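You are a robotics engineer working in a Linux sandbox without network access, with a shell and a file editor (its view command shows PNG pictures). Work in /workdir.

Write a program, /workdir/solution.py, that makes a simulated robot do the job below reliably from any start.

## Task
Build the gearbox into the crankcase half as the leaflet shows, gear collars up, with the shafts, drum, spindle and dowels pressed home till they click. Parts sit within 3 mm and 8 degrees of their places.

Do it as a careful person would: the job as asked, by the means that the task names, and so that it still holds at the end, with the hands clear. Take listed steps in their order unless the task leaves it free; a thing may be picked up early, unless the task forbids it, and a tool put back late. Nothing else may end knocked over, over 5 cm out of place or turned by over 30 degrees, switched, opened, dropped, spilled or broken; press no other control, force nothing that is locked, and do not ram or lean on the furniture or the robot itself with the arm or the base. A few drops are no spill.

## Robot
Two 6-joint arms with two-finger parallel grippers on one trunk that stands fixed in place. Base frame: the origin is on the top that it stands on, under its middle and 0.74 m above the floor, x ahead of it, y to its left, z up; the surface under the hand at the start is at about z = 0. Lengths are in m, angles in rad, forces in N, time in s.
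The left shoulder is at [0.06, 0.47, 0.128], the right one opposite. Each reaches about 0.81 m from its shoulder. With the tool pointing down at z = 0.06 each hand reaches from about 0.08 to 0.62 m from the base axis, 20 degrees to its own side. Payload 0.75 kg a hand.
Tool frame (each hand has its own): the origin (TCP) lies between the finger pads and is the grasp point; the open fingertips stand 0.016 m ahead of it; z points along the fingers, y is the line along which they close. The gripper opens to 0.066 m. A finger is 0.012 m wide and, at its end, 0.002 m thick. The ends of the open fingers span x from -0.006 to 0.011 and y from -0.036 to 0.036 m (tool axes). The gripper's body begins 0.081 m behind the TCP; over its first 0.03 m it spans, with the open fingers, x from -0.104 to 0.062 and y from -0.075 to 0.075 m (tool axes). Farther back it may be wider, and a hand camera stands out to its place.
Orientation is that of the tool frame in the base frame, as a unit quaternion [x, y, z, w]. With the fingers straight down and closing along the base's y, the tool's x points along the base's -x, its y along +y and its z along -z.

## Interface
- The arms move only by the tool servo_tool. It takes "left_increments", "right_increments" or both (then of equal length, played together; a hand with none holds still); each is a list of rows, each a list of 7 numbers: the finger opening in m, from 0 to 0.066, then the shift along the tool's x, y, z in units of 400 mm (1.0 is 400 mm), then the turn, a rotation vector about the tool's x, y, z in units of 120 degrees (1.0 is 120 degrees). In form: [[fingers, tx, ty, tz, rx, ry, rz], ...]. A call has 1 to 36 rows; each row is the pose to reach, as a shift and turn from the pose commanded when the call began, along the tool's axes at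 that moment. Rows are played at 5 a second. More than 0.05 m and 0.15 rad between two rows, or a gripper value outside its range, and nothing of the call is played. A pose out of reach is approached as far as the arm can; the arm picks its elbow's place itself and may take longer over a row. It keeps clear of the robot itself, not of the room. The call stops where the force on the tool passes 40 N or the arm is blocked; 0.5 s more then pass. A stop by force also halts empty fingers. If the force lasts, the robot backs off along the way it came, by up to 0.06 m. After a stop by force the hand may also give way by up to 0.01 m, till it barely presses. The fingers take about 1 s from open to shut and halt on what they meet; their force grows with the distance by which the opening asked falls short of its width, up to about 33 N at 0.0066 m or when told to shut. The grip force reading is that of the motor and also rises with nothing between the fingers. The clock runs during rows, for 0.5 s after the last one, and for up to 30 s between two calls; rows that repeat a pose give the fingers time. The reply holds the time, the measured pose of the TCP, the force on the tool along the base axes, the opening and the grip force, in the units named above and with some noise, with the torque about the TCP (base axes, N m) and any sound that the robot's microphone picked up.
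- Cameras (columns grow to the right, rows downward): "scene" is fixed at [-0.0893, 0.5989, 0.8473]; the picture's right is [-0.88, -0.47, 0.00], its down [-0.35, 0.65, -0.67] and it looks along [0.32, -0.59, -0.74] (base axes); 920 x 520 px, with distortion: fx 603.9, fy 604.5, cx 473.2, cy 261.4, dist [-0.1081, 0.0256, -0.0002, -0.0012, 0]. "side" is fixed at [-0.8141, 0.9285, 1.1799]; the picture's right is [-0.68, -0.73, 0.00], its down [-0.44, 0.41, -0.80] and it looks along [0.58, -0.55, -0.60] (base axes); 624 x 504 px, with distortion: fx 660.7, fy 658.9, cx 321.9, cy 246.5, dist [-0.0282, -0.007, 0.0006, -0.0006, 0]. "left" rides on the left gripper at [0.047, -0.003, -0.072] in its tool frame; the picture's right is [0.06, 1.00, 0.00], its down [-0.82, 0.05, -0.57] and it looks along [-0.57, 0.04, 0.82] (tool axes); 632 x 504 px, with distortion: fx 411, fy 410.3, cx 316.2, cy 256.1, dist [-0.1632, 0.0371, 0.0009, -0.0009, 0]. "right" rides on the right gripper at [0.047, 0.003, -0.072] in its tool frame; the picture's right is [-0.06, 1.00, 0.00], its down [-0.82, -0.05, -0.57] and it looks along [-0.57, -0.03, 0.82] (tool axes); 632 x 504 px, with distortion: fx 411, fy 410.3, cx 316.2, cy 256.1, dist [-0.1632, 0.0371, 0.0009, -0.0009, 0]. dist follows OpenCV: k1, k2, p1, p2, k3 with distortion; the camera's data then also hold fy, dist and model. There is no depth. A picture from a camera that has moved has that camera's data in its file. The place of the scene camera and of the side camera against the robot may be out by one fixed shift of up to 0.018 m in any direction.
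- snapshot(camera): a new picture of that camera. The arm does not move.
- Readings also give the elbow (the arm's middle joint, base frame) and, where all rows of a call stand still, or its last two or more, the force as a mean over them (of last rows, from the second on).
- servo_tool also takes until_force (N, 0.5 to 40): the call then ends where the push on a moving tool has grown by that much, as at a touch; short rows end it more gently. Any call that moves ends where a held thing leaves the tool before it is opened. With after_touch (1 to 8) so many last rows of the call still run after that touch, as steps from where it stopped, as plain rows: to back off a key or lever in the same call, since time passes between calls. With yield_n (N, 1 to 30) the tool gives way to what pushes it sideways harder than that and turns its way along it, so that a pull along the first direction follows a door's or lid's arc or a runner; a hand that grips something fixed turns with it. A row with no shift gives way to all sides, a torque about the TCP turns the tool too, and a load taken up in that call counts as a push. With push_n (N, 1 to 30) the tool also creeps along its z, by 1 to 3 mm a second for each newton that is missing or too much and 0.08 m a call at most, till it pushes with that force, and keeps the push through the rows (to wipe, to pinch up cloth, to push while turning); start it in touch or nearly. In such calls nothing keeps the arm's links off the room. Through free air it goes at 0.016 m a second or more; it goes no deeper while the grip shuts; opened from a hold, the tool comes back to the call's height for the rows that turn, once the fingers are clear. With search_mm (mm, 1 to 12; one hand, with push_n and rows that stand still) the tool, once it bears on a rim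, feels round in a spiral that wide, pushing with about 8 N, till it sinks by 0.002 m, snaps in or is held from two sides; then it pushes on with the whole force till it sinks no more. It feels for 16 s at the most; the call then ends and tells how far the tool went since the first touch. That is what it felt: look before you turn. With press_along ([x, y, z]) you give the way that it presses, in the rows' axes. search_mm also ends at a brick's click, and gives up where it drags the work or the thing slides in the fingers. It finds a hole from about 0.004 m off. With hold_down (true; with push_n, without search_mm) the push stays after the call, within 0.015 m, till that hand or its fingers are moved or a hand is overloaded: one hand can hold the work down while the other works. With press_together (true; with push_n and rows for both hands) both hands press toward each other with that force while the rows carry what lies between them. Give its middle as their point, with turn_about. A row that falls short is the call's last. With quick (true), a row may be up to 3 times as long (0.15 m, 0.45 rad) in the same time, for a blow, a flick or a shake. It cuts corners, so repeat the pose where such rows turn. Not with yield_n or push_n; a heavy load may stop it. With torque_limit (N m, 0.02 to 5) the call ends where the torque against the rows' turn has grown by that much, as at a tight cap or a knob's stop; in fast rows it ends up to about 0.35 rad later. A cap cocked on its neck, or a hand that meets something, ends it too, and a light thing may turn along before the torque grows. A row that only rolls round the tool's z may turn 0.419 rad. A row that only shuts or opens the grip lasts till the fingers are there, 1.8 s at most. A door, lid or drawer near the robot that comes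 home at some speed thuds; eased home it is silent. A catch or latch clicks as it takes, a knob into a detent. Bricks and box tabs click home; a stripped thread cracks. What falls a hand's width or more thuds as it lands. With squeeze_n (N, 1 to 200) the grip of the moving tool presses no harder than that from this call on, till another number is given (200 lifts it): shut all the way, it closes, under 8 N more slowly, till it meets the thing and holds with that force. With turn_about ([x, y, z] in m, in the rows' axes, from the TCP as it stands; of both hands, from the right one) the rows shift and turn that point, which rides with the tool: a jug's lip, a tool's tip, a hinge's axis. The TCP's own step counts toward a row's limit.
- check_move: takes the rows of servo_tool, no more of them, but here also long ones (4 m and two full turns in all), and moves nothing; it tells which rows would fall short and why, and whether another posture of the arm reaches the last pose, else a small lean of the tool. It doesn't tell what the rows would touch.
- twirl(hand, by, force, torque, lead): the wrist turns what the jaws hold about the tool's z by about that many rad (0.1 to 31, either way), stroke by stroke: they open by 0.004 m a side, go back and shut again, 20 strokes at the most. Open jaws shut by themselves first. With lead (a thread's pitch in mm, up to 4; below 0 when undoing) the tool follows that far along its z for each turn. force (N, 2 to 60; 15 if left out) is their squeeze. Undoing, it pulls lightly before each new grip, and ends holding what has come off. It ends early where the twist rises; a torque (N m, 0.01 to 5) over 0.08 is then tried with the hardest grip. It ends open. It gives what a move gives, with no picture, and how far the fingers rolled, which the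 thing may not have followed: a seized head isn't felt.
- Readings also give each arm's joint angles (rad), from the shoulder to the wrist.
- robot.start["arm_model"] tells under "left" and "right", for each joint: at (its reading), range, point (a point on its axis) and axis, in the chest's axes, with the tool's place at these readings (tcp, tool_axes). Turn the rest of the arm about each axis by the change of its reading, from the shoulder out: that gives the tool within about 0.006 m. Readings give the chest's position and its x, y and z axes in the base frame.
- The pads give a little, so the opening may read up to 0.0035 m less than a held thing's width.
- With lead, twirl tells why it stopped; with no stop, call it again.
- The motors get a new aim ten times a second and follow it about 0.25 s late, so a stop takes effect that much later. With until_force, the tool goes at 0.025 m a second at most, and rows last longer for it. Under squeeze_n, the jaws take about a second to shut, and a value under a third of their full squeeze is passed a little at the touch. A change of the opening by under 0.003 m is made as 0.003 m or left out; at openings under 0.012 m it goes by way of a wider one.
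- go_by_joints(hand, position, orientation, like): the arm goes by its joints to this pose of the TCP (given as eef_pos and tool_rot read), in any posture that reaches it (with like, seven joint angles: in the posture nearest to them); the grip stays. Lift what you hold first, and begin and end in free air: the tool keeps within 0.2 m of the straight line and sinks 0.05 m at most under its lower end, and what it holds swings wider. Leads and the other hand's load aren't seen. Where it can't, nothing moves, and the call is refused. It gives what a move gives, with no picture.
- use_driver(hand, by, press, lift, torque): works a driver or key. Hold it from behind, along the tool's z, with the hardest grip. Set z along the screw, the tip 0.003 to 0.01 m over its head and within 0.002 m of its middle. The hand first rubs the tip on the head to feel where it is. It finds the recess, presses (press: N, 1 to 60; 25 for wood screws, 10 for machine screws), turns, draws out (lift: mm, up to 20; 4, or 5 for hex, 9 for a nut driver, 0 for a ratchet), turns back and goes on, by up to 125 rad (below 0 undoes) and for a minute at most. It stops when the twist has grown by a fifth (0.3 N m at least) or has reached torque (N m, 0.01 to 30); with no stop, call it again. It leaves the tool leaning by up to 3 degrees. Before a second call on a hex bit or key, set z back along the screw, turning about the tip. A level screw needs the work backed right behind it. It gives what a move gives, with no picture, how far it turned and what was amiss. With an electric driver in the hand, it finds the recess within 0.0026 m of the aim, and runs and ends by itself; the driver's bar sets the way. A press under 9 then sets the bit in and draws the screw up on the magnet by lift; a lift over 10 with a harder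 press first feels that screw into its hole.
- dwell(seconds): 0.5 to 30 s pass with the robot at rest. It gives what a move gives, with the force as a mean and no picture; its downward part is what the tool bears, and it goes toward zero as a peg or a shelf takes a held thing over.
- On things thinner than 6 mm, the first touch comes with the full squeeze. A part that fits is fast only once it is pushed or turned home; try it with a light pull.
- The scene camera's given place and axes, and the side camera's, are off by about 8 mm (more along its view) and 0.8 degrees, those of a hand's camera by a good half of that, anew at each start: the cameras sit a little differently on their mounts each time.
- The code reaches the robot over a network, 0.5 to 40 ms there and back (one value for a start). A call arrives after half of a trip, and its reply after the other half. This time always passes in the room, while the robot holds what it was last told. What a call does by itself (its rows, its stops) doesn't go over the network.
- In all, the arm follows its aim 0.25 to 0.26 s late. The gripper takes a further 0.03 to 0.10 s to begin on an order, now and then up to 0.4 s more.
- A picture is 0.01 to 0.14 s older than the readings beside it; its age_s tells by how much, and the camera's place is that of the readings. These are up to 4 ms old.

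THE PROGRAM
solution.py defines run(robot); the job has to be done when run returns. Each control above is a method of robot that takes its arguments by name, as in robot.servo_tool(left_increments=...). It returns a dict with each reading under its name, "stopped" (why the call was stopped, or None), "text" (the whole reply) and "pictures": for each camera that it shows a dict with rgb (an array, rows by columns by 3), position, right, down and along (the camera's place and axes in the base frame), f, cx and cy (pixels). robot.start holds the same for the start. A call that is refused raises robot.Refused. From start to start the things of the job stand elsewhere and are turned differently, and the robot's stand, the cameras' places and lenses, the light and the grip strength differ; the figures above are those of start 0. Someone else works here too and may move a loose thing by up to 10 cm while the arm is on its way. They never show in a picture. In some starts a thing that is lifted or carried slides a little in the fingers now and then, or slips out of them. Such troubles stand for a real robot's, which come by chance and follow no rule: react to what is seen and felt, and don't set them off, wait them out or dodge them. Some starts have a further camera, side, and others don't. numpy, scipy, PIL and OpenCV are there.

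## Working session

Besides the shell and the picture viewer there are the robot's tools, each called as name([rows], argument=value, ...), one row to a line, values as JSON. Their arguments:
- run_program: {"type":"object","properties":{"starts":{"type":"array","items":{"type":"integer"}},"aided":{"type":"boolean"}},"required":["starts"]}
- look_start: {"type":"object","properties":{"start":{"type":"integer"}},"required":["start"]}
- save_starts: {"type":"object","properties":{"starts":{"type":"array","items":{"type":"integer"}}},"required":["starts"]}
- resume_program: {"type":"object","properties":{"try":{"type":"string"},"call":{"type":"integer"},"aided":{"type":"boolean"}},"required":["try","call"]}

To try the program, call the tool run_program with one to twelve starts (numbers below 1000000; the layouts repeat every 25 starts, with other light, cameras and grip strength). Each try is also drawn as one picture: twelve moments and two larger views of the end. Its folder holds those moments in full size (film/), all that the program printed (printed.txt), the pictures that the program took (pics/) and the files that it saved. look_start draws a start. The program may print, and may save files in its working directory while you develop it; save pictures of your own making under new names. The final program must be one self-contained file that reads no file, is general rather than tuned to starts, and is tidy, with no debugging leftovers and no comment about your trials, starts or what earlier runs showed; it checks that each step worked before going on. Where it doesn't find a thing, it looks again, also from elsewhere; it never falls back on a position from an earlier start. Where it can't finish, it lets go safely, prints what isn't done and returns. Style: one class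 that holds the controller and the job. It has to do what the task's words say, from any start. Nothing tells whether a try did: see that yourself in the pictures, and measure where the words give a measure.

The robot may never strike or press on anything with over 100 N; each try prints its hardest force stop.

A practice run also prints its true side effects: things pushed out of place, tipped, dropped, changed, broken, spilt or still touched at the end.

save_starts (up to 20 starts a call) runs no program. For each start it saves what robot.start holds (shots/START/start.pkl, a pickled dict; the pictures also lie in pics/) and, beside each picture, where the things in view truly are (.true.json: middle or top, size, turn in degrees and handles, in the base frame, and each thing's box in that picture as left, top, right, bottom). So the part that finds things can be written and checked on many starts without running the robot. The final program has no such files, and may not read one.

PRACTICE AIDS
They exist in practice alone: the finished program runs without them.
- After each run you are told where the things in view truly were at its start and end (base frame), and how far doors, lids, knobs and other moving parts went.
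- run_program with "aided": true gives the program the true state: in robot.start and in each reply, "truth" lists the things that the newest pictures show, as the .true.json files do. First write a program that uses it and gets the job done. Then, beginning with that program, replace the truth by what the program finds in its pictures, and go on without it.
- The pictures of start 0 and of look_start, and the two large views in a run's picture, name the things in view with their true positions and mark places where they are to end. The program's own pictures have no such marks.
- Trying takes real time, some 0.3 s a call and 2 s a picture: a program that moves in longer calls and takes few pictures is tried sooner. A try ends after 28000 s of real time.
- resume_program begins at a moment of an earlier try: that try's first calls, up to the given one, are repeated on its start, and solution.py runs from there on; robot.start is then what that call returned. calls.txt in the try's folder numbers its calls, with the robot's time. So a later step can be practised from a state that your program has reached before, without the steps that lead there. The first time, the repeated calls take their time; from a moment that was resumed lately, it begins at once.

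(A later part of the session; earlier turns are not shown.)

```bash
cd /workdir && sed -n 420,800p gearbox.py
```

```text
        tangents += [directions, directions[facing]]
    points, tangents = np.concatenate(points), np.concatenate(tangents)
    rays = points[:, None] + unit(eye - points)[:, None] * np.geomspace(1.2, 90, 16)[:, None]
    clear = ((distances(shape.body, rays) > -0.12) | (np.hypot(rays[..., 0], rays[..., 1]) < shape.bore)).all(1)
    points, tangents = points[clear], tangents[clear]
    pixels = project(view, carry(pose, points))
    along = unit(project(view, carry(pose, points + 0.1 * tangents)) - pixels)
    edge_field(view)
    shown = (pixels > 4).all(1) & (pixels < np.array(view.rgb.shape[1::-1]) - 5).all(1)
    shown[shown] = ~view.hidden[tuple(pixels[shown].round().astype(int).T[::-1])]
    return points[shown], np.c_[along[:, 1], -along[:, 0]][shown]


def edge_match(view, pixels, normals):
    """How well the picture has an edge with these normals at these pixels, from -1 to 1, and its strength."""
    field = sample(edge_field(view), pixels)
    strength = (field * (normals[..., 0] - 1j * normals[..., 1]) ** 2).real
    return strength / (abs(field) + 0.025 ** 2), np.sqrt(np.maximum(strength, 0))


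def fit_part(views, shape, pose, freedom):
    """Fits a part's edges to pictures, from a pose that may be off by a few of `freedom`'s twists.

    The twists are in the part's frame. Gives the pose and the share of its edges that were found;
    edge points that crowd together in a picture count as one.
    """
    spacing = max(0.7, min(np.linalg.norm(view.camera[:3, 3] - pose[:3, 3]) for view in views) / 130)

    def linearised(weights):
        moved = pose @ motion(weights @ freedom)
        for view in views:
            points, normals = visible_edges(view, shape, moved, spacing)
            pixels = project(view, carry(moved, points))
            slopes = np.stack([project(view, carry(pose @ motion(weights @ freedom + 0.05 * twist), points)) - pixels
                               for twist in freedom], -1) / 0.05
            yield view, pixels, normals, slopes, 1 / KDTree(pixels).query_ball_point(pixels, 1.7, return_length=True)

    def refine(weights, reaches):
        for reach in reaches:
            rows, misses, trust, count = [], [], [], 0
            for view, pixels, normals, slopes, shares in linearised(weights):
                steps = np.arange(-reach - 0.5, reach + 0.6, 0.5)
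                match, strength = edge_match(view, pixels[:, None] + steps[:, None] * normals[:, None], normals[:, None])
                middle = strength[:, 1:-1]
                peaks = (middle >= strength[:, :-2]) & (middle > strength[:, 2:]) & (match[:, 1:-1] > 0.3)
                merit = peaks * np.sqrt(middle) * match[:, 1:-1] / (1 + (steps[1:-1] / reach) ** 2)
                best, each = merit.argmax(1) + 1, np.arange(len(pixels))
                before, peak, after = (strength[each, best + k] for k in (-1, 0, 1))
                misses.append(steps[best] + 0.25 * (before - after) / np.minimum(before - 2 * peak + after, -1e-9))
                trust.append(np.where(merit.max(1) > 0, match[each, best] * shares, 0))
                count += shares.sum()
                rows.append(np.einsum("nak,na->nk", slopes, normals))
            rows, misses, trust = map(np.concatenate, (rows, misses, trust))
            misses, step = np.where(trust > 0, misses, 0), np.zeros(len(freedom))
            for _ in range(4):
                weight = 0.3 * trust / (1 + ((misses - rows @ step) / (0.4 + reach / 5)) ** 2)
                step = np.linalg.solve(rows.T * weight @ rows + np.eye(len(freedom)), rows.T * weight @ misses - weights)
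            weights = weights + step
        found = (trust * np.exp(-(misses - rows @ step) ** 2 / 2)).sum() / max(count, expected, 40)
        return found - 0.002 * weights @ weights, weights, found

    trials = np.random.default_rng(0).normal(size=(2500, len(freedom)))
    scores, expected = -0.004 * (trials ** 2).sum(1), 0
    for view, pixels, normals, slopes, shares in linearised(np.zeros(len(freedom))):
        some, expected = slice(None, None, len(pixels) // 120 + 1), expected + shares.sum()
        field = edge_field(view) / (abs(edge_field(view)) + 0.025 ** 2)
        field = cv2.GaussianBlur(field.real, (0, 0), 1.5) + 1j * cv2.GaussianBlur(field.imag, (0, 0), 1.5)
        spots = (pixels[some] + np.einsum("nak,tk->tna", slopes[some], trials)).round().astype(int)
        values = field[spots[..., 1].clip(0, field.shape[0] - 1), spots[..., 0].clip(0, field.shape[1] - 1)]
        scores += (values @ (normals[some, 0] - 1j * normals[some, 1]) ** 2).real / max(values.shape[1], 30) / len(views)
    starts = [np.zeros(len(freedom))]
    for _ in range(3):
        starts.append(trials[scores.argmax()])
        scores -= 0.1 * (np.linalg.norm((trials - starts[-1]) @ (freedom * [1, 1, 1, 15, 15, 15]), axis=1) < spacing * 2)
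    _, weights, _ = max((refine(start, (4, 3, 2)) for start in starts), key=lambda result: result[0])
    _, weights, found = refine(weights, (2, 2))
    return pose @ motion(weights @ freedom), found


def freedoms(pose, frame, shifts, turns):
    """Twists of a part at `pose`, along and about the axes of another frame, of the sizes given."""
    local = inverse(pose) @ frame
    axes, origin = local[:3, :3].T, local[:3, 3]
    twists = [np.r_[axis * size, 0, 0, 0] for axis, size in zip(axes, shifts)]
    twists += [np.r_[np.cross(origin, axis), axis] * size * DEG for axis, size in zip(axes, turns)]
    return np.array([twist for twist in twists if twist.any()])


# ---------------------------------------------------------------- finding things

CELL = 2.0
GRID = np.stack(np.meshgrid(np.arange(-80, 820, CELL), np.arange(-620, 620, CELL), [0.0], indexing="ij"), -1)[:, :, 0]
WORK_AREA = (abs(GRID[..., 0] - 370) < 370) & (abs(GRID[..., 1]) < 540)
SURVEY = ((520, 0), (330, 160), (130, 110), (150, 320), (350, 350), (480, 190), (600, 340),
          (130, -90), (320, -190), (160, -290), (350, -390), (480, -210), (600, -350))


def tints(view):
    """The colour of each pixel, judged against the grey of the fingers."""
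    if not hasattr(view, "tints"):
        edge_field(view)
        blue, red = (view.channels[name] - np.median(view.channels[name][view.hidden]) for name in ("blue", "red"))
        glare = view.channels["light"] > np.log(222)
        bench = ((blue > 0.16) & ~view.hidden & ~glare).astype(np.float32)
        level = (cv2.blur(blue * bench, (121, 121)) + 0.02 * 0.28) / (cv2.blur(bench, (121, 121)) + 0.02)
        view.tints = np.select([view.hidden, glare, blue > level - 0.13, red > 0.66, blue > -0.3, red > -0.34 * blue],
                               [UNSEEN, STEEL, BENCH, RED, STEEL, BROWN], YELLOW).astype(np.uint8)
    return view.tints


def tints_at(view, points):
    pixels = project(view, points).astype(np.float32)
    return cv2.remap(tints(view), pixels[..., 0], pixels[..., 1], cv2.INTER_NEAREST)


def chart(views, heights):
    """For each cell of the grid at these heights, the share of each colour in what the views show of it."""
    points, votes = GRID + Z * np.asarray(heights)[..., None], np.zeros((6, *GRID.shape[:2]), np.float32)
    for view in views:
        lines = view.camera[:3, 3] - points
        steepness = lines[..., 2] / np.linalg.norm(lines, axis=-1)
        votes += (tints_at(view, points) == np.arange(6)[:, None, None]) * (steepness > 0.45) * steepness ** 4
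    return votes / np.maximum(votes[BENCH:].sum(0), 1e-9)


def patches(mask, width):
    """The cells of each connected patch that is at least so wide, as points."""
    size = int(width / CELL)
    kernel = cv2.getStructuringElement(cv2.MORPH_ELLIPSE, (size, size))
    count, labels = cv2.connectedComponents(cv2.morphologyEx(mask.astype(np.uint8), cv2.MORPH_OPEN, kernel))
    return [GRID[labels == label] for label in range(1, count)]


def widened(mask, margin):
    size = 2 * int(margin / CELL) + 1
    return cv2.dilate(np.uint8(mask), cv2.getStructuringElement(cv2.MORPH_ELLIPSE, (size, size))) > 0


def cells_near(point, radius):
    return np.hypot(GRID[..., 0] - point[0], GRID[..., 1] - point[1]) < radius


def cells_of(points):
    """The rows and the columns of the grid under these points."""
    return tuple(np.clip(((points - GRID[0, 0])[..., axis] / CELL).round().astype(np.int32), 0, GRID.shape[axis] - 1) for axis in (0, 1))


def relief(things):
    """How high these things reach over each cell of the grid, by what they cover low down."""
    hulls, heights = [], np.zeros(GRID.shape[:2], np.float32)
    for thing in things:
        for solid in thing.solids:
            rim = outline(solid, 8)[0]
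            hulls.append(carry(thing.pose, np.r_[rim + Z * solid[6], rim + Z * min(solid[7], solid[6] + 110)]))
    for hull in sorted(hulls, key=lambda points: points[:, 2].max()):
        cv2.fillConvexPoly(heights, cv2.convexHull(np.c_[cells_of(hull)[::-1]]), hull[:, 2].max())
    return heights


def settled(shape, pose, ground):
    """The pose in which a part comes to rest on the ground's relief, propped up where that is uneven."""
    middle, slopes = carry(pose, shape.middle), np.array(list(product(np.arange(-0.48, 0.5, 0.04), repeat=2)))
    points = carry(pose, shape.skin)
    gaps = points[:, 2] - ground[cells_of(points)]
    drops = (gaps + slopes @ (points - middle)[:, :2].T).min(1)
    best = np.argmax(drops - 2 * np.linalg.norm(slopes, axis=1))
    return shift(*middle - Z * drops[best]) @ turn(np.cross(np.r_[slopes[best], 0], Z)) @ shift(*-middle) @ pose


def bounding_box(points):
    """The middle of the smallest rectangle round the points, the angle of its long side, and its sides."""
    centre, sides, angle = cv2.minAreaRect(points[:, :2].astype(np.float32))
    return np.r_[centre, 0], (angle + 90 * (sides[0] < sides[1])) * DEG, max(sides) + CELL, min(sides) + CELL


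def best_views(views, centre, radius, count=2):
    """The views that show a place most fully, most closely and against the barest ground."""
    around = (np.asarray(centre) + outline(disc(radius, 0, 0), radius / 6)[0])[None]

    def merit(view):
        colours, line = tints_at(view, around), view.camera[:3, 3] - centre
        clear = np.mean((colours == BENCH) | (colours == RED))
        return np.mean(colours != UNSEEN) ** 5 * (0.2 + clear) * line[2] ** 3 / (line @ line) ** 2

    ranked = sorted(((merit(view), index) for index, view in enumerate(views)), reverse=True)[:count]
    return [views[index] for value, index in ranked if value >= 0.5 * ranked[0][0]]


def match_silhouette(view, shape, pose, reach):
    """Slides a part over the bench to where its silhouette fits a picture best; gives the fit, to 1, and the pose."""
    scale = view.focal[0] / np.linalg.norm(view.camera[:3, 3] - pose[:3, 3])
    band, reach = int(3 * scale) + 1, int(reach * scale) + 1
    hulls = [project(view, carry(pose, points)) for points in shape.corners]
    corner = np.floor(np.concatenate(hulls).min(0)).astype(int) - band
    size = np.minimum(np.ceil(np.concatenate(hulls).max(0)).astype(int) + band - corner, 700)
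    inside = np.zeros(size[::-1], np.uint8)
    for hull in hulls:
        cv2.fillConvexPoly(inside, cv2.convexHull((hull - corner).round().astype(np.int32)), 1)
    kernel = cv2.getStructuringElement(cv2.MORPH_ELLIPSE, (2 * band + 1, 2 * band + 1))
    core, outside = cv2.erode(inside, kernel), cv2.dilate(inside, kernel) - inside
    lining = inside - core + 0.25 * core
    colours = cv2.warpAffine(tints(view), np.c_[np.eye(2), reach - corner], tuple(size + 2 * reach), flags=cv2.INTER_NEAREST)
    own = cv2.morphologyEx(np.uint8(colours == shape.colour), cv2.MORPH_CLOSE, kernel) > 0
    bare = ((colours == BENCH) | (colours == RED)) & ~own
    scores = (cv2.matchTemplate((own + 0.4 * (colours > RED) * ~own).astype(np.float32), np.float32(lining / lining.sum()), cv2.TM_CCORR)
              + cv2.matchTemplate((bare + 0.5 * ~bare * ~own).astype(np.float32), np.float32(outside / outside.sum()), cv2.TM_CCORR) - 1)
    _, score, _, spot = cv2.minMaxLoc(scores)
    centre = carry(pose, shape.middle)
    moved = onto_level(view, project(view, centre) + spot - reach, centre[2])[0]
    return score, shift(*(moved - centre)) @ pose


def teeth_fit(views, shape, pose):
    """How toothed a gear's face looks at this model's radius, against the radius where it looks most so."""
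    radii, angles, ripple = np.arange(10, 33, 0.25), np.linspace(0, 2 * np.pi, 360), 0
    points = carry(pose, radii[:, None, None] * np.c_[np.cos(angles), np.sin(angles), 0 * angles] + Z * 10)
    for view in views:
        light = sample(view.channels["light"], project(view, points))
        ripple = ripple + np.median(abs(light[:, 3:] - light[:, :-3]), axis=1)
    ripple = np.convolve(ripple, np.ones(9), "same")
    return np.interp(shape.radius + 0.2, radii, ripple) / ripple.max()


def end_for_end(shape, pose):
    return pose @ shift(z=shape.height) @ turn(X * np.pi)


def drum_by_grooves(views, pose):
    """The drum's pose, turned end for end if its grooves say so: the foot's half has two wide plain bands."""
    heights, evidence = np.arange(15, 65.1, 0.5), 0.0
    plain = 1.0 * ((heights < 19.5) | (abs(heights - 35.5) < 3))
    for view in views:
        eye = carry(inverse(pose), view.camera[:3, 3])
        angles = np.arctan2(eye[1], eye[0]) + np.linspace(-0.9, 0.9, 25)
        points = 15 * np.c_[np.cos(angles), np.sin(angles), 0 * angles][:, None] + heights[:, None] * Z
        evidence += sample(view.channels["light"], project(view, carry(pose, points))).mean(0) @ (plain - plain[::-1])
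    return pose if evidence > 0 else end_for_end(MODELS["shift drum"], pose)


def levelled(shape, pose):
    """A part set flat on the bench with its middle over the origin, turned as little as may be from its pose."""
    axis, upright = pose[:3, 2], abs(pose[2, 2]) > 0.7
    normal = np.cross(axis, Z * np.sign(axis[2]) if upright else unit(axis * [1, 1, 0]))
    rest = turn(unit(normal) * np.arcsin(np.linalg.norm(normal))) @ shift(*-pose[:3, 3]) @ pose
    centre = carry(rest, shape.middle)
    return shift(-centre[0], -centre[1], -carry(rest, np.concatenate(shape.corners))[:, 2].min()) @ rest


def look_alikes(shape, pose):
    """The poses of a lying part that have much the same silhouette."""
    about_middle = shift(*shape.middle) @ turn(Y * 90 * DEG) @ shift(*-shape.middle)
    return [pose] + {"shaft": [end_for_end(shape, pose)], "strainer": [pose @ about_middle]}.get(shape.kind, [])


def resting_poses(shape):
    """The ways in which a part can lie on the bench with its middle over the origin."""
    spins = [turn(Z * angle) for angle in np.arange(0, 180 if shape.kind in ("dowel", "drum") else 360, 15) * DEG]
    if shape.kind in ("gear", "washer", "fork"):
        return [spin @ shift(-shape.middle[0]) for spin in spins[:None if shape.kind == "fork" else 1]]
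    side = shift(z=shape.radius or 2.5) @ turn(Y * 90 * DEG) @ turn(Z * 90 * DEG) @ shift(z=-shape.height / 2)
    return [spin @ side for spin in spins]


# ---------------------------------------------------------------- the case

CASE_CIRCLES = (
    (0, 0, 40, 12.85, "red", -1), (0, 0, 40, 9.2, "red", 1), (0, -40, 40, 12.85, "red", -1), (0, -40, 40, 9.2, "red", 1),
    (6, 72, 38.3, 21.4, "red", -1), (6, 72, 38.3, 15.5, "red", 1), (0, 0, 40, 19.2, "light", -1),
    (0, -40, 40, 19.2, "light", -1), (6, 72, 38.3, 33.3, "light", -1), (-23.7, -77.9, 40, 12.1, "light", -1),
    (63, -20, 40, 12.1, "light", -1), (-50, 72, 55, 9.8, "light", -1), (52, -94, 55, 9.8, "light", -1))
CASE_RINGS = [*(ring for x, y, z, radius, _, _ in CASE_CIRCLES for ring in rings((radius, z), centre=(x, y))),
              *(ring for place in (MAIN, COUNTER, SPINDLE, DRUM) for ring in rings((6.2, 39.8), centre=place)),
              *(ring for place in DOWELS for ring in rings((4.8, 54.6), centre=place)), *rings((5, 106.4), centre=RAIL)]
PLATE = np.array([[-80.0, -135.0], [110.0, -135.0], [110.0, 130.0], [-80.0, 130.0]])
PLATE_TOP = 8.0


def case_edges(eye):
    """Edge samples of the case for an eye in its frame: points, outward normals, channels, signs."""
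    angles = np.linspace(0, 2 * np.pi, 48, endpoint=False)
    spokes = np.c_[np.cos(angles), np.sin(angles), 0 * angles]
    groups = [(np.array([x, y, z]) + radius * spokes, spokes, channel, sign)
              for x, y, z, radius, channel, sign in CASE_CIRCLES]
    for start, end in zip(PLATE, np.roll(PLATE, -1, 0)):
        outward = unit(np.array([end[1] - start[1], start[0] - end[0], 0]))
        height = 0.0 if (eye[:2] - start) @ outward[:2] > 0 else PLATE_TOP
        groups.append((np.linspace([*start, height], [*end, height], 32)[1:-1], np.tile(outward, (30, 1)), "red", -1))
    return (np.concatenate([group[0] for group in groups]), np.concatenate([group[1] for group in groups]),
            np.concatenate([[group[2]] * len(group[0]) for group in groups]),
            np.concatenate([[group[3]] * len(group[0]) for group in groups]))


def find_seals(view):
    """A rough pose of the case from the red seals of its two small bearings, or None."""
    contours, nesting = cv2.findContours((view.channels["red"] > 0.45).astype(np.uint8),
                                         cv2.RETR_CCOMP, cv2.CHAIN_APPROX_NONE)
    seals = []
    for hole, links in zip(contours, nesting[0] if contours else ()):
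        if links[3] < 0 or len(hole) < 24 or not 0.25 < cv2.contourArea(hole) / cv2.contourArea(contours[links[3]]) < 0.75:
            continue
        rim = onto_level(view, contours[links[3]][:, 0], 40)[:, :2]
        centre = np.linalg.lstsq(np.c_[2 * rim, np.ones(len(rim))], (rim ** 2).sum(1), rcond=None)[0][:2]
        radii = np.linalg.norm(rim - centre, axis=1)
        if 9 < radii.mean() < 17 and radii.std() < 0.1 * radii.mean() and centre[0] < 520:
            seals.append(centre)
    if len(seals) != 2:
        return None
    counter, main = sorted(seals, key=lambda centre: centre[1])
    step = main - counter
    if not 30 < np.linalg.norm(step) < 50:
        return None
    eye = view.camera[:3, 3]
    origin = eye + (np.r_[main, 40] - eye) * 40 / np.linalg.norm(step)
    return shift(*origin) @ turn(Z * np.arctan2(-step[0], step[1])) @ shift(z=-40)


def fit_case(view, pose):
    """Fits the case's edges from a rough pose; gives the pose and its covariance, or None."""
    for reach, count in ((4, 192), (8, 288), (8, None), (6, None), (4, None), (3, None), (2, None), (2, None)):
        points, normals, channels, signs = (item[:count] for item in case_edges(carry(inverse(pose), view.camera[:3, 3])))
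        pixels = project(view, carry(pose, points))
        along = unit(project(view, carry(pose, points + 0.1 * np.cross(Z, normals))) - pixels)
        across = np.c_[along[:, 1], -along[:, 0]]
        across *= np.sign(((project(view, carry(pose, points + 0.1 * normals)) - pixels) * across).sum(1))[:, None]
        steps = np.arange(-reach - 1, reach + 1.1, 0.5)
        lines = pixels[:, None] + steps[:, None] * across[:, None]
        profile = np.where((channels == "red")[:, None], sample(view.channels["red"], lines) / 2,
                           sample(view.channels["light"], lines))
        slope = (profile[:, 2:] - profile[:, :-2]) * signs[:, None]
        best = np.clip(slope.argmax(1), 1, slope.shape[1] - 2)
        before, peak, after = (slope[np.arange(len(best)), best + k] for k in (-1, 0, 1))
        offset = steps[1:-1][best] + 0.25 * (before - after) / np.minimum(before - 2 * peak + after, -1e-9)
        good = ((peak > 0.04) & (peak >= before) & (peak >= after) & (pixels > 3).all(1)
                & (pixels < np.array(view.rgb.shape[1::-1]) - 4).all(1))
        found = (pixels + offset[:, None] * across)[good]

        def misfit(twist):
            moved = project(view, carry(pose @ motion(twist * [1, 1, 1, .01, .01, .01]), points[good]))
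            return np.r_[((moved - found) * across[good]).sum(1), 0.05 * twist]

        fit = least_squares(misfit, np.zeros(6), loss="cauchy", f_scale=max(0.3, reach / 6), max_nfev=12)
        pose = pose @ motion(fit.x * [1, 1, 1, .01, .01, .01])
    close = abs(fit.fun) < 0.5
    if close.sum() < 300 or np.median(abs(fit.fun)) > 0.42:
        return None
    jacobian = fit.jac[close] / [1, 1, 1, .01, .01, .01]
    return pose, np.linalg.inv(jacobian.T @ jacobian)


def likeliest_offset(misses, sight):
    """Where an opening most likely lies from its estimate, after touches that missed it.

    The estimate is least sure along the camera's line of sight.
    """
    steps = np.arange(-4, 4.1, 0.25)
    offsets = np.stack(np.meshgrid(steps, steps, [0.0], indexing="ij"), -1)[:, :, 0]
    spread = 0.7 ** 2 * np.eye(2) + 1.2 ** 2 * np.outer(sight[:2], sight[:2])
    belief = (1 + (offsets[..., :2] @ np.linalg.inv(spread) * offsets[..., :2]).sum(-1) / 5) ** -3.5
    for miss in misses:
        belief *= 1 - 0.8 * np.exp(-((offsets - miss)[..., :2] ** 2).sum(-1) / (2 * 0.65 ** 2))
    belief = cv2.GaussianBlur(belief, (0, 0), 2)
    return offsets[np.unravel_index(belief.argmax(), belief.shape)]


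class GearboxBuilder:
    """The controller of both arms, and the job."""

    def __init__(self, robot):
        self.robot = robot
        self.reading = dict(robot.start)
        self.offsets = {hand: np.zeros(6) for hand in SIDE}
        self.mount = {hand: CAMERA_MOUNT[hand].copy() for hand in SIDE}
        self.seatings = {hand: [] for hand in SIDE}
        self.lead = {hand: np.zeros(6) for hand in SIDE}
        self.opening = {hand: min(66.0, self.width(hand)) for hand in SIDE}
        self.case = None
        self.sightings = []
        self.fixtures = [Record(pose=np.eye(4), solids=ROBOT)]
        self.parts = [Record(name=stage.name, model=MODELS[stage.name], solids=MODELS[stage.name].solids,
                             stage=stage, pose=None, find=None, hand=None, built=False, fallen=False, ends_known=False)
                      for stage in STAGES]
```

```bash
cd /workdir && sed -n 800,1150p gearbox.py
```

```text
                      for stage in STAGES]
        self.racks, self.finds, self.held = {}, [], None
        self.mistakes, self.mishaps, self.least_score = [], [], 0.85
        self.ground = np.zeros(GRID.shape[:2], np.float32)
        self.filled = self.unchecked = np.zeros(GRID.shape[:2], bool)
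        self.clutter, self.last_seen = [], np.array([300.0, 0.0, 0.0])

    # ------------------------------------------------------------ readings

    def width(self, hand):
        return 1000 * self.reading[hand + "_width"]

    def joints(self, hand):
        """The motors' angles, sharpened by the finer reading of the tool's position."""
        joints = np.delete(np.array(self.reading[hand + "_joint angles"], float), 2)
        tool, points, axes = arm_chain(hand, joints)
        jacobian = np.cross(axes, tool[:3, 3] - points).T
        miss = 1000 * np.array(self.reading[hand + "_eef_pos"]) - tool[:3, 3]
        return joints + jacobian.T @ np.linalg.solve(jacobian @ jacobian.T + 1e3 * np.eye(3), miss)

    def true_tool(self, hand, joints, offsets=None):
        offsets = self.offsets[hand] if offsets is None else offsets
        return arm_chain(hand, joints + offsets)[0]

    def tool(self, hand):
        return self.true_tool(hand, self.joints(hand))

    def joints_for(self, hand, pose):
        return arm_joints(hand, pose) - self.offsets[hand]

    def look(self, hand):
        """A picture from a hand's camera. Its given place tells the joints' angles, once its given mount is known."""
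        picture, given = self.robot.snapshot(camera=hand)["pictures"][hand], np.eye(4)
        u, _, vt = np.linalg.svd(np.c_[picture["right"], picture["down"], picture["along"]])
        given[:3, :3], given[:3, 3] = u @ vt, 1000 * np.asarray(picture["position"])
        self.seatings[hand].append(twist_of(inverse(arm_chain(hand, self.joints(hand))[0] @ CAMERA_MOUNT[hand]) @ given))
        joints = arm_joints(hand, given @ inverse(CAMERA_MOUNT[hand] @ motion(np.median(self.seatings[hand], axis=0))))
        tool = self.true_tool(hand, joints)
        return Record(hand=hand, joints=joints, tool=tool, camera=tool @ self.mount[hand], rgb=picture["rgb"],
                      width=self.width(hand), channels=colour_channels(picture["rgb"]),
                      focal=np.array([picture["f"], picture["fy"]]), distortion=np.asarray(picture["dist"], float),
                      centre=np.array([picture["cx"], picture["cy"]]) - 0.5)

    # ------------------------------------------------------------ moving

    def command(self, hand):
        """The joint angles that the motors aim at."""
        joints = self.joints(hand)
        return joints - sag_and_play(hand, joints)[0] + self.lead[hand]

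    def send(self, hand, poses, way, hold=1, touching=False):
        """Sends poses for the motors to aim at; `way` is the direction in which each joint is to end its move."""
        start, aims = self.joints(hand), [arm_chain(hand, self.command(hand))[0]]
        for pose in poses:
            step = twist_of(inverse(aims[-1]) @ pose)
            count = int(max(np.linalg.norm(step[:3]) / 46, np.linalg.norm(step[3:]) / 0.14)) + 1
            aims += [aims[-1] @ motion(share * step) for share in np.arange(1, count + 1) / count]
        for first in range(0, len(aims) - 1, 33):
            twists = [twist_of(inverse(aims[first]) @ aim) for aim in aims[first + 1:first + 34]]
            rows = [[self.opening[hand] / 1000, *(twist[:3] / 400).tolist(), *(twist[3:] / (120 * DEG)).tolist()] for twist in twists]
            self.reading = self.robot.servo_tool(**{hand + "_increments": rows + rows[-1:] * hold})
            if self.reading["stopped"]:
                break
        end = self.joints(hand)
        sag, play = sag_and_play(hand, end)
        lead = (arm_joints(hand, aims[-1]) - end + sag + np.pi) % (2 * np.pi) - np.pi
        if self.reading["stopped"]:
            lead = np.zeros(6)
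        elif not touching:
            lead = np.where((abs(end - start) > 2e-3) & (way != 0), way * play, np.clip(lead, -play, play))
        self.lead[hand] = lead
        if self.held and self.width(self.held.hand) < 1.5:
            raise InterruptedError(f"the {self.held.name} has slipped")
        return self.reading["stopped"]

    def play(self, hand, path, push=0.0, **options):
        """Sends a joint path, leading each joint by its sag, its friction and the push asked for."""
        last, way, poses = self.joints(hand), np.zeros(6), []
        for joints in path:
            moving = abs(joints - last) > 5e-4
            way, last = np.where(moving, np.sign(joints - last), way), np.where(moving, joints, last)
            sag, play = sag_and_play(hand, joints)
            poses.append(arm_chain(hand, joints - sag + way * play + push)[0])
        return self.send(hand, poses, way, **options)

    def slide(self, hand, point, places, speed=2.5, **options):
        """Brings a point of the tool through places nearby by shifts alone, which the arm follows best."""
        joints, lead, way, poses = self.joints(hand), self.lead[hand], np.zeros(6), []
        aim, corners = arm_chain(hand, self.command(hand))[0], np.vstack([carry(self.tool(hand), point), places])
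        for target in np.concatenate([np.linspace(start, end, min(int(np.linalg.norm(end - start) / speed) + 2, 30))[1:]
                                      for start, end in zip(corners, corners[1:])]):
            sag, play = sag_and_play(hand, joints)
            for _ in range(25):
                lead = (arm_joints(hand, aim) + sag - joints + np.pi) % (2 * np.pi) - np.pi
                step = lead - np.clip(lead, -play, play)
                miss = target - carry(self.true_tool(hand, joints + step), point)
                if np.linalg.norm(miss) < 0.1:
                    break
                aim = shift(*0.8 * miss) @ aim
            joints, way = joints + step, np.sign(step)
            poses.append(aim)
        return self.send(hand, poses, way, **options)

    def lean_on(self, hand, point, force):
        """Presses straight down with a point of the tool, from where it stands; gives the place that it gets to."""
        joints = self.joints(hand)
        tool, points, axes = arm_chain(hand, joints + self.offsets[hand])
        strain = np.cross(axes, carry(tool, point) - points) @ -Z * force / 1000 / JOINT_STIFFNESS
        sag, play = sag_and_play(hand, joints)
        rest = joints - sag + play * (JOINT_PLAY_BY_LOAD > 0) * (force > 0)
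        self.send(hand, [arm_chain(hand, rest + share * strain)[0] for share in (0.5, 0.8, 1)], np.zeros(6),
                  hold=4 * (force > 0), touching=True)
        return carry(self.tool(hand), point)

    def lower(self, hand, point, bottom, force):
        """Lowers a point of the tool toward a height, leaning on it where it is held up; gives the height reached."""
        height = carry(self.tool(hand), point)[2]
        while height > bottom + 1:
            before, step = height, min(height - bottom, 8)
            self.glide(hand, shift(z=-step) @ self.tool(hand), 3, touching=True)
            height = carry(self.tool(hand), point)[2]
            if height > max(before - step / 2, bottom + 1):
                height = self.lean_on(hand, point, force)[2]
            if height > before - 1:
                break
        return height

    def follow(self, hand, corners, speed=30.0, **options):
        """Moves through the joint angles given, easing in and out; gives the reason for a stop."""
        corners = np.array([self.joints(hand), *corners])
        dense = np.concatenate([np.linspace(a, b, 6, endpoint=False) for a, b in zip(corners, corners[1:])] + [corners[-1:]])
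        poses = [arm_chain(hand, joints)[0] for joints in dense]
        twists = np.array([twist_of(inverse(a) @ b) for a, b in zip(poses, poses[1:])])
        cost = np.maximum(np.linalg.norm(twists[:, :3], axis=1) / speed, np.linalg.norm(twists[:, 3:], axis=1) / 0.11)
        progress = np.r_[0, np.cumsum(cost + 1e-9)]
        count = int(np.ceil(progress[-1] + 2 * min(progress[-1], 1.0)))
        pace = np.minimum(np.minimum(np.arange(1, count + 1), np.arange(count, 0, -1)), 3)
        marks = np.cumsum(pace) / pace.sum() * progress[-1]
        path = np.array([np.interp(marks, progress, angles) for angles in dense.T]).T
        for piece in np.array_split(path, -(-count // 31)):
            stopped = self.play(hand, piece, **options)
            if stopped:
                return stopped
        return None

    def straight(self, hand, pose, start=None):
        """Joint angles along the straight line to a pose."""
        start = self.tool(hand) if start is None else start
        twist = twist_of(inverse(start) @ pose)
        count = int(max(np.linalg.norm(twist[:3]) / 20, np.linalg.norm(twist[3:]) / 0.15)) + 1
        return [self.joints_for(hand, start @ motion(twist * (k + 1) / count)) for k in range(count)]

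    def close_in(self, hand, point, place, tolerance=0.55, leeway=2.5):
        """Comes down on a place in ever shorter steps, until the point of the tool stands over it."""
        for _ in range(8):
            miss = carry(self.tool(hand), point) - place
            if np.hypot(miss[0], miss[1]) < tolerance and abs(miss[2]) < leeway:
                break
            stopped = self.slide(hand, point, place + Z * max(0.0, 0.5 * miss[2] - 0.5), 5)
            if stopped:
                return stopped
        return None

    def touch_down(self, hand, point, place):
        """Sets a point of the tool down on a place; gives where it stood just before it touched."""
        self.close_in(hand, point, place + Z * 3.5, 0.7, 2.0)
        above = carry(self.tool(hand), point)
        self.slide(hand, point, place - Z, 1.2, touching=True)
        return above

    def set_fingers(self, hand, opening):
        rows = 2 + int(abs(opening - self.width(hand)) / 13)
        self.opening[hand] = opening
        self.reading = self.robot.servo_tool(**{hand + "_increments": [[opening / 1000, 0, 0, 0, 0, 0, 0]] * rows})

    # ------------------------------------------------------------ calibration

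    def viewpoint(self, hand, target, distance, attitude, above=0.25):
        """The tool pose from which the target shows `above` the picture's middle, clear of the fingers."""
        camera = attitude @ self.mount[hand]
        line = unit(camera[:3, 2] - above * camera[:3, 1])
        return shift(*(np.asarray(target) - distance * line - camera[:3, 3])) @ attitude

    def sight_case(self, view):
        rough = find_seals(view)
        fitted = None if rough is None else fit_case(view, rough)
        if fitted is not None:
            covariance = fitted[1] + np.diag([0.1, 0.1, 0.1, 4e-4, 4e-4, 4e-4]) ** 2
            self.sightings.append(Record(hand=view.hand, joints=view.joints, seen=inverse(view.camera) @ fitted[0],
                                         weight=np.linalg.cholesky(np.linalg.inv(covariance)).T))
        return fitted is not None

    def calibrate(self):
        """Looks at the case from several sides with each hand, then solves for the arms' errors."""
        target, views = np.array([350.0, -55.0, 40.0]), []
        for hand in ("right", "left"):
            self.park(OTHER[hand])
            for roll, lean, distance in ((0, 15, 270), (-50, 15, 230), (-100, 25, 220), (0, 35, 250),
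                                         (50, 15, 230), (100, 25, 220), (170, 25, 230), (0, 5, 200)):
                bearing = np.arctan2(*(target - SHOULDER[hand])[1::-1])
                attitude = turn(Z * bearing) @ turn(-Y * lean * DEG) @ pointing_down(roll * DEG)
                pose = within_reach(hand, self.viewpoint(hand, target, distance, attitude))
                self.follow(hand, [self.joints_for(hand, pose)])
                views.append(self.look(hand))
                if self.sight_case(views[-1]) and len(self.sightings) == 1:
                    target = carry(views[-1].camera @ self.sightings[0].seen, [10, -10, 40])
        self.solve_calibration()
        for view in views:
            view.tool = self.true_tool(view.hand, view.joints)
            view.camera = view.tool @ self.mount[view.hand]
        return views

    def solve_calibration(self):
        """Finds the joint offsets, the camera mounts and the case's pose that explain all sightings."""
        spread = np.r_[np.full(6, 0.03), np.full(3, 4.0), np.full(3, 0.005)]
        spread = np.r_[spread, spread, 100.0, 100.0, 0.3, 0.3]

        def unpack(values):
            values = values * spread
            arms = {hand: (values[k:k + 6], CAMERA_MOUNT[hand] @ motion(values[k + 6:k + 12]))
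                    for hand, k in zip(SIDE, (0, 12))}
            return arms, shift(350 + values[24], values[25], values[26]) @ turn(Z * values[27])

        def misfit(values):
            arms, case = unpack(values)
            errors = [s.weight @ twist_of(inverse(self.true_tool(s.hand, s.joints, arms[s.hand][0])
                                                  @ arms[s.hand][1] @ s.seen) @ case) for s in self.sightings]
            return np.concatenate([*errors, values])

        fit = least_squares(misfit, least_squares(misfit, np.zeros(28), max_nfev=6).x, loss="soft_l1", f_scale=2, max_nfev=15)
        arms, self.case = unpack(fit.x)
        for hand, (offsets, mount) in arms.items():
            self.offsets[hand], self.mount[hand] = offsets, mount
        return fit

    # ------------------------------------------------------------ planning

    def gaps(self, points, leave_out=None):
        """The distance from the points to the table and to each thing near them."""
        gaps = [points[:, 2].min()]
        low, high = points.min(0), points.max(0)
        for thing in (*self.fixtures, *self.racks.values(), *self.clutter, *self.parts):
            if thing is leave_out or thing is self.held or thing.pose is None:
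                continue
            solids = np.asarray(thing.solids)
            centres = carry(thing.pose, np.c_[solids[:, :2], solids[:, 6:].mean(1)])
            extents = np.linalg.norm(np.c_[solids[:, 3:5] + solids[:, 5:6], (solids[:, 7] - solids[:, 6]) / 2], axis=1)
            near = np.linalg.norm(np.clip(centres, low, high) - centres, axis=1) < extents + 20
            if near.any():
                close = (abs(points - centres[near].mean(0)) < np.ptp(centres[near], axis=0) + extents[near].max() + 20).all(1)
                if close.any():
                    gaps.append(distances(solids[near], carry(inverse(thing.pose), points[close])).min())
        return np.array(gaps)

    def stance_cost(self, hand, pose, openings, rise, part=None):
        """How awkward it is to bring the hand straight down to a pose from `rise` above; inf if it can't."""
        joints, raised = self.joints_for(hand, pose), self.joints_for(hand, shift(z=rise) @ pose)
        margin = min(joint_margin(joints), joint_margin(raised))
        if margin < 0.04 or abs(joints - raised).max() > 1.0:
            return np.inf
        points = carry(pose, hand_skin(*openings))
        floor = points[-len(HAND_BODY):, 2].min()
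        if floor < 2 or points[:, 2].min() < 0.5:
            return np.inf
        gaps = np.r_[floor, self.gaps(points, part)[1:]]
        if gaps.min() < 0.4:
            return np.inf
        stretch, fold, lean = 0.9 / (joints[2] - 0.2), max(0.0, joints[2] - 2.5), np.arccos(min(1.0, -pose[2, 2]))
        return ((4.3 / gaps) ** 2).sum() + 0.15 / margin + stretch ** 3 + 40 * fold + 1.5 * lean ** 2 + 0.1 * joints[3] ** 2

    def picks(self, part, pose, tight=False):
        """The holds on a part at a pose that the arms can reach.

        Tight ones come down off its middle or askew, and leave it to the closing fingers to line it up.
        """
        shape, origin, axis, skews, rolls = part.model, pose[:3, 3], pose[:3, 2], (0,), (0,)
        headings, leans = np.arange(0, 360, 10) * DEG, np.arange(-50, 51, 10) * DEG
        if abs(axis[2]) < 0.7:
            lengthwise, leans = np.arctan2(axis[1], axis[0]) + np.array([0, np.pi]), np.arange(-70, 71, 10 if tight else 5) * DEG
            spans = {"drum": [(52, -5, 9, 30, lengthwise), (40, -4, 9, 30, lengthwise), (40, 7.5, 15, 56, lengthwise + np.pi / 2)],
                     "dowel": [(21, -3.7, 3.7, 10, lengthwise), (12, -3.7, 3.7, 24, lengthwise + np.pi / 2)],
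                     "strainer": [(27, -1.9, 2.5, 36, lengthwise)], "shaft": [(shape.height - 22, -5, 5, 15, lengthwise)]}
            skews = (0, -14, 14, -28, 28) if tight else skews
            rolls = (0, -13, 13, -26, 26) if shape.kind == "drum" or tight and shape.radius else rolls
        else:
            square = np.arctan2(pose[1, 0], pose[0, 0]) + np.array([0, np.pi])
            leans = leans[leans > 15 * DEG] if shape.kind == "shaft" else leans
            raised = origin[2] > np.median(self.ground[cells_near(origin, 13)]) + 2.5
            spans = {"gear": [(5, -3.5, 5, 2 * shape.radius, headings)], "fork": [(11, -5.5, 5, 16, headings)],
                     "washer": [(1, -3.5, 3.5, 26, headings) if raised else (1, -0.4, 1, 26, headings)],
                     "shaft": [(shape.height - 44, -9, 9, 15, headings)], "drum": [(58, -8, 8, 30, headings)],
                     "dowel": [(20, -5, 4, 10, headings)], "strainer": [(29, -5, 5, 5, square), (29, -5, 5, 36, square + np.pi / 2)]}
        picks = []
        for along, low, high, width, headings in spans[shape.kind]:
            x, y, z = centre = origin + along * axis
            lowest = max(z + low, np.median(self.ground[cells_near(centre, width / 2)]) + 0.7)
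            for heading, lean in product(headings, leans):
                grip = inverse(pose) @ pinch_pose(x, y, lowest, max(z + high, lowest + 1), pointing_down(heading, lean))
                offsets = [3.5 * turn(Z * (heading + k * np.pi / 2))[:3, 0] for k in range(4 * tight)]
                for skew, roll, offset in product(skews, rolls, [np.zeros(3), *offsets]):
                    held = shift(*centre) @ turn(Z * skew * DEG) @ shift(*-centre) @ pose @ turn(Z * roll * DEG)
                    stance, risk = shift(*offset) @ held @ grip, abs(skew) / 4 + 2 * offset.any()
                    picks += [Record(hand=hand, pose=held, grip=grip, stance=stance, risk=risk, width=width,
                                     opening=min(66, width + 12 + abs(skew) / 3), sink=1.5 * (low > -2))
                              for hand in SIDE if joint_margin(self.joints_for(hand, stance)) > 0.04]
        return picks

    def pick_cost(self, part, pick):
        mishaps = sum(hand == pick.hand and np.linalg.norm(twist_of(inverse(pose) @ pick.stance) * [1, 1, 1, 70, 70, 70]) < 30
                      for hand, pose in self.mishaps)
        return (self.stance_cost(pick.hand, pick.stance, (pick.width, pick.opening), 40, part) + pick.risk
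                + 20 * pick.stance[2, 1] ** 2 + 12 * mishaps)

    def holds(self, part, pose, tight=False):
        """The holds on a part at a pose, which may be either way round if its two ends look alike."""
        alike = part.model.kind == "dowel" and not part.ends_known or part.model.kind == "strainer" and pose[2, 2] < 0.7
        return [pick for way in [pose, end_for_end(part.model, pose)][:1 + alike] for pick in self.picks(part, way, tight)]

    def view_cost(self, part, camera, pose):
        """How poorly a camera sees the foot of a part at this pose: too flat, end-on, at the picture's edge or hidden."""
        steepness, (_, down, ahead) = unit(carry(inverse(pose), camera[:3, 3]))[2], carry(inverse(camera), pose[:3, 3])
        hidden = self.gaps(np.linspace(pose[:3, 3], camera[:3, 3], 12)[2:], part).min() < 2
        return (25 * max(0.0, 0.6 - steepness) + 150 * max(0.0, steepness - 0.95) * (part.model.kind == "drum")
                + 50 * max(0.0, np.arctan2(-down, ahead) - 0.47) + 6 * hidden)

    def release_cost(self, part, pick, goal, pose):
        """How awkward it is to bring a part that is held like this to a pose."""
        tool = pose @ pick.grip
        key = pick.hand, *np.round(tool[:3].ravel() * np.tile([20, 20, 20, 0.5], 3)).astype(int)
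        if key not in goal.known:
            openings = pick.width, min(66, pick.width + 7)
            goal.known[key] = self.stance_cost(pick.hand, tool, openings, goal.above - pose[2, 3], part)
        if goal.entry is None or goal.known[key] == np.inf:
            return goal.known[key]
        hovering = shift(z=goal.entry + 15 - pose[2, 3]) @ pose
        return goal.known[key] + self.view_cost(part, hovering @ pick.grip @ self.mount[pick.hand], hovering)

    def best_release(self, part, pick, goal):
        """The cheapest pose in which to let go of a part that is held like this, after its cost."""
        best = np.inf, None
        for drop in goal.drops:
            penalty = 0.5 * (drop - goal.drops[0])
            for spin in np.arange(goal.spins * (best[0] > penalty + 2)) * 2 * np.pi / goal.spins:
                pose = shift(z=drop) @ goal.pose @ turn(Z * spin)
                best = min(best, (self.release_cost(part, pick, goal, pose) + penalty, pose), key=lambda option: option[0])
        return best

    def plan(self, part, picks, goal):
        """The cheapest of these holds by which to take a part and bring it straight down to its goal."""
        best = Record(cost=np.inf)
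        for pick in picks:
```

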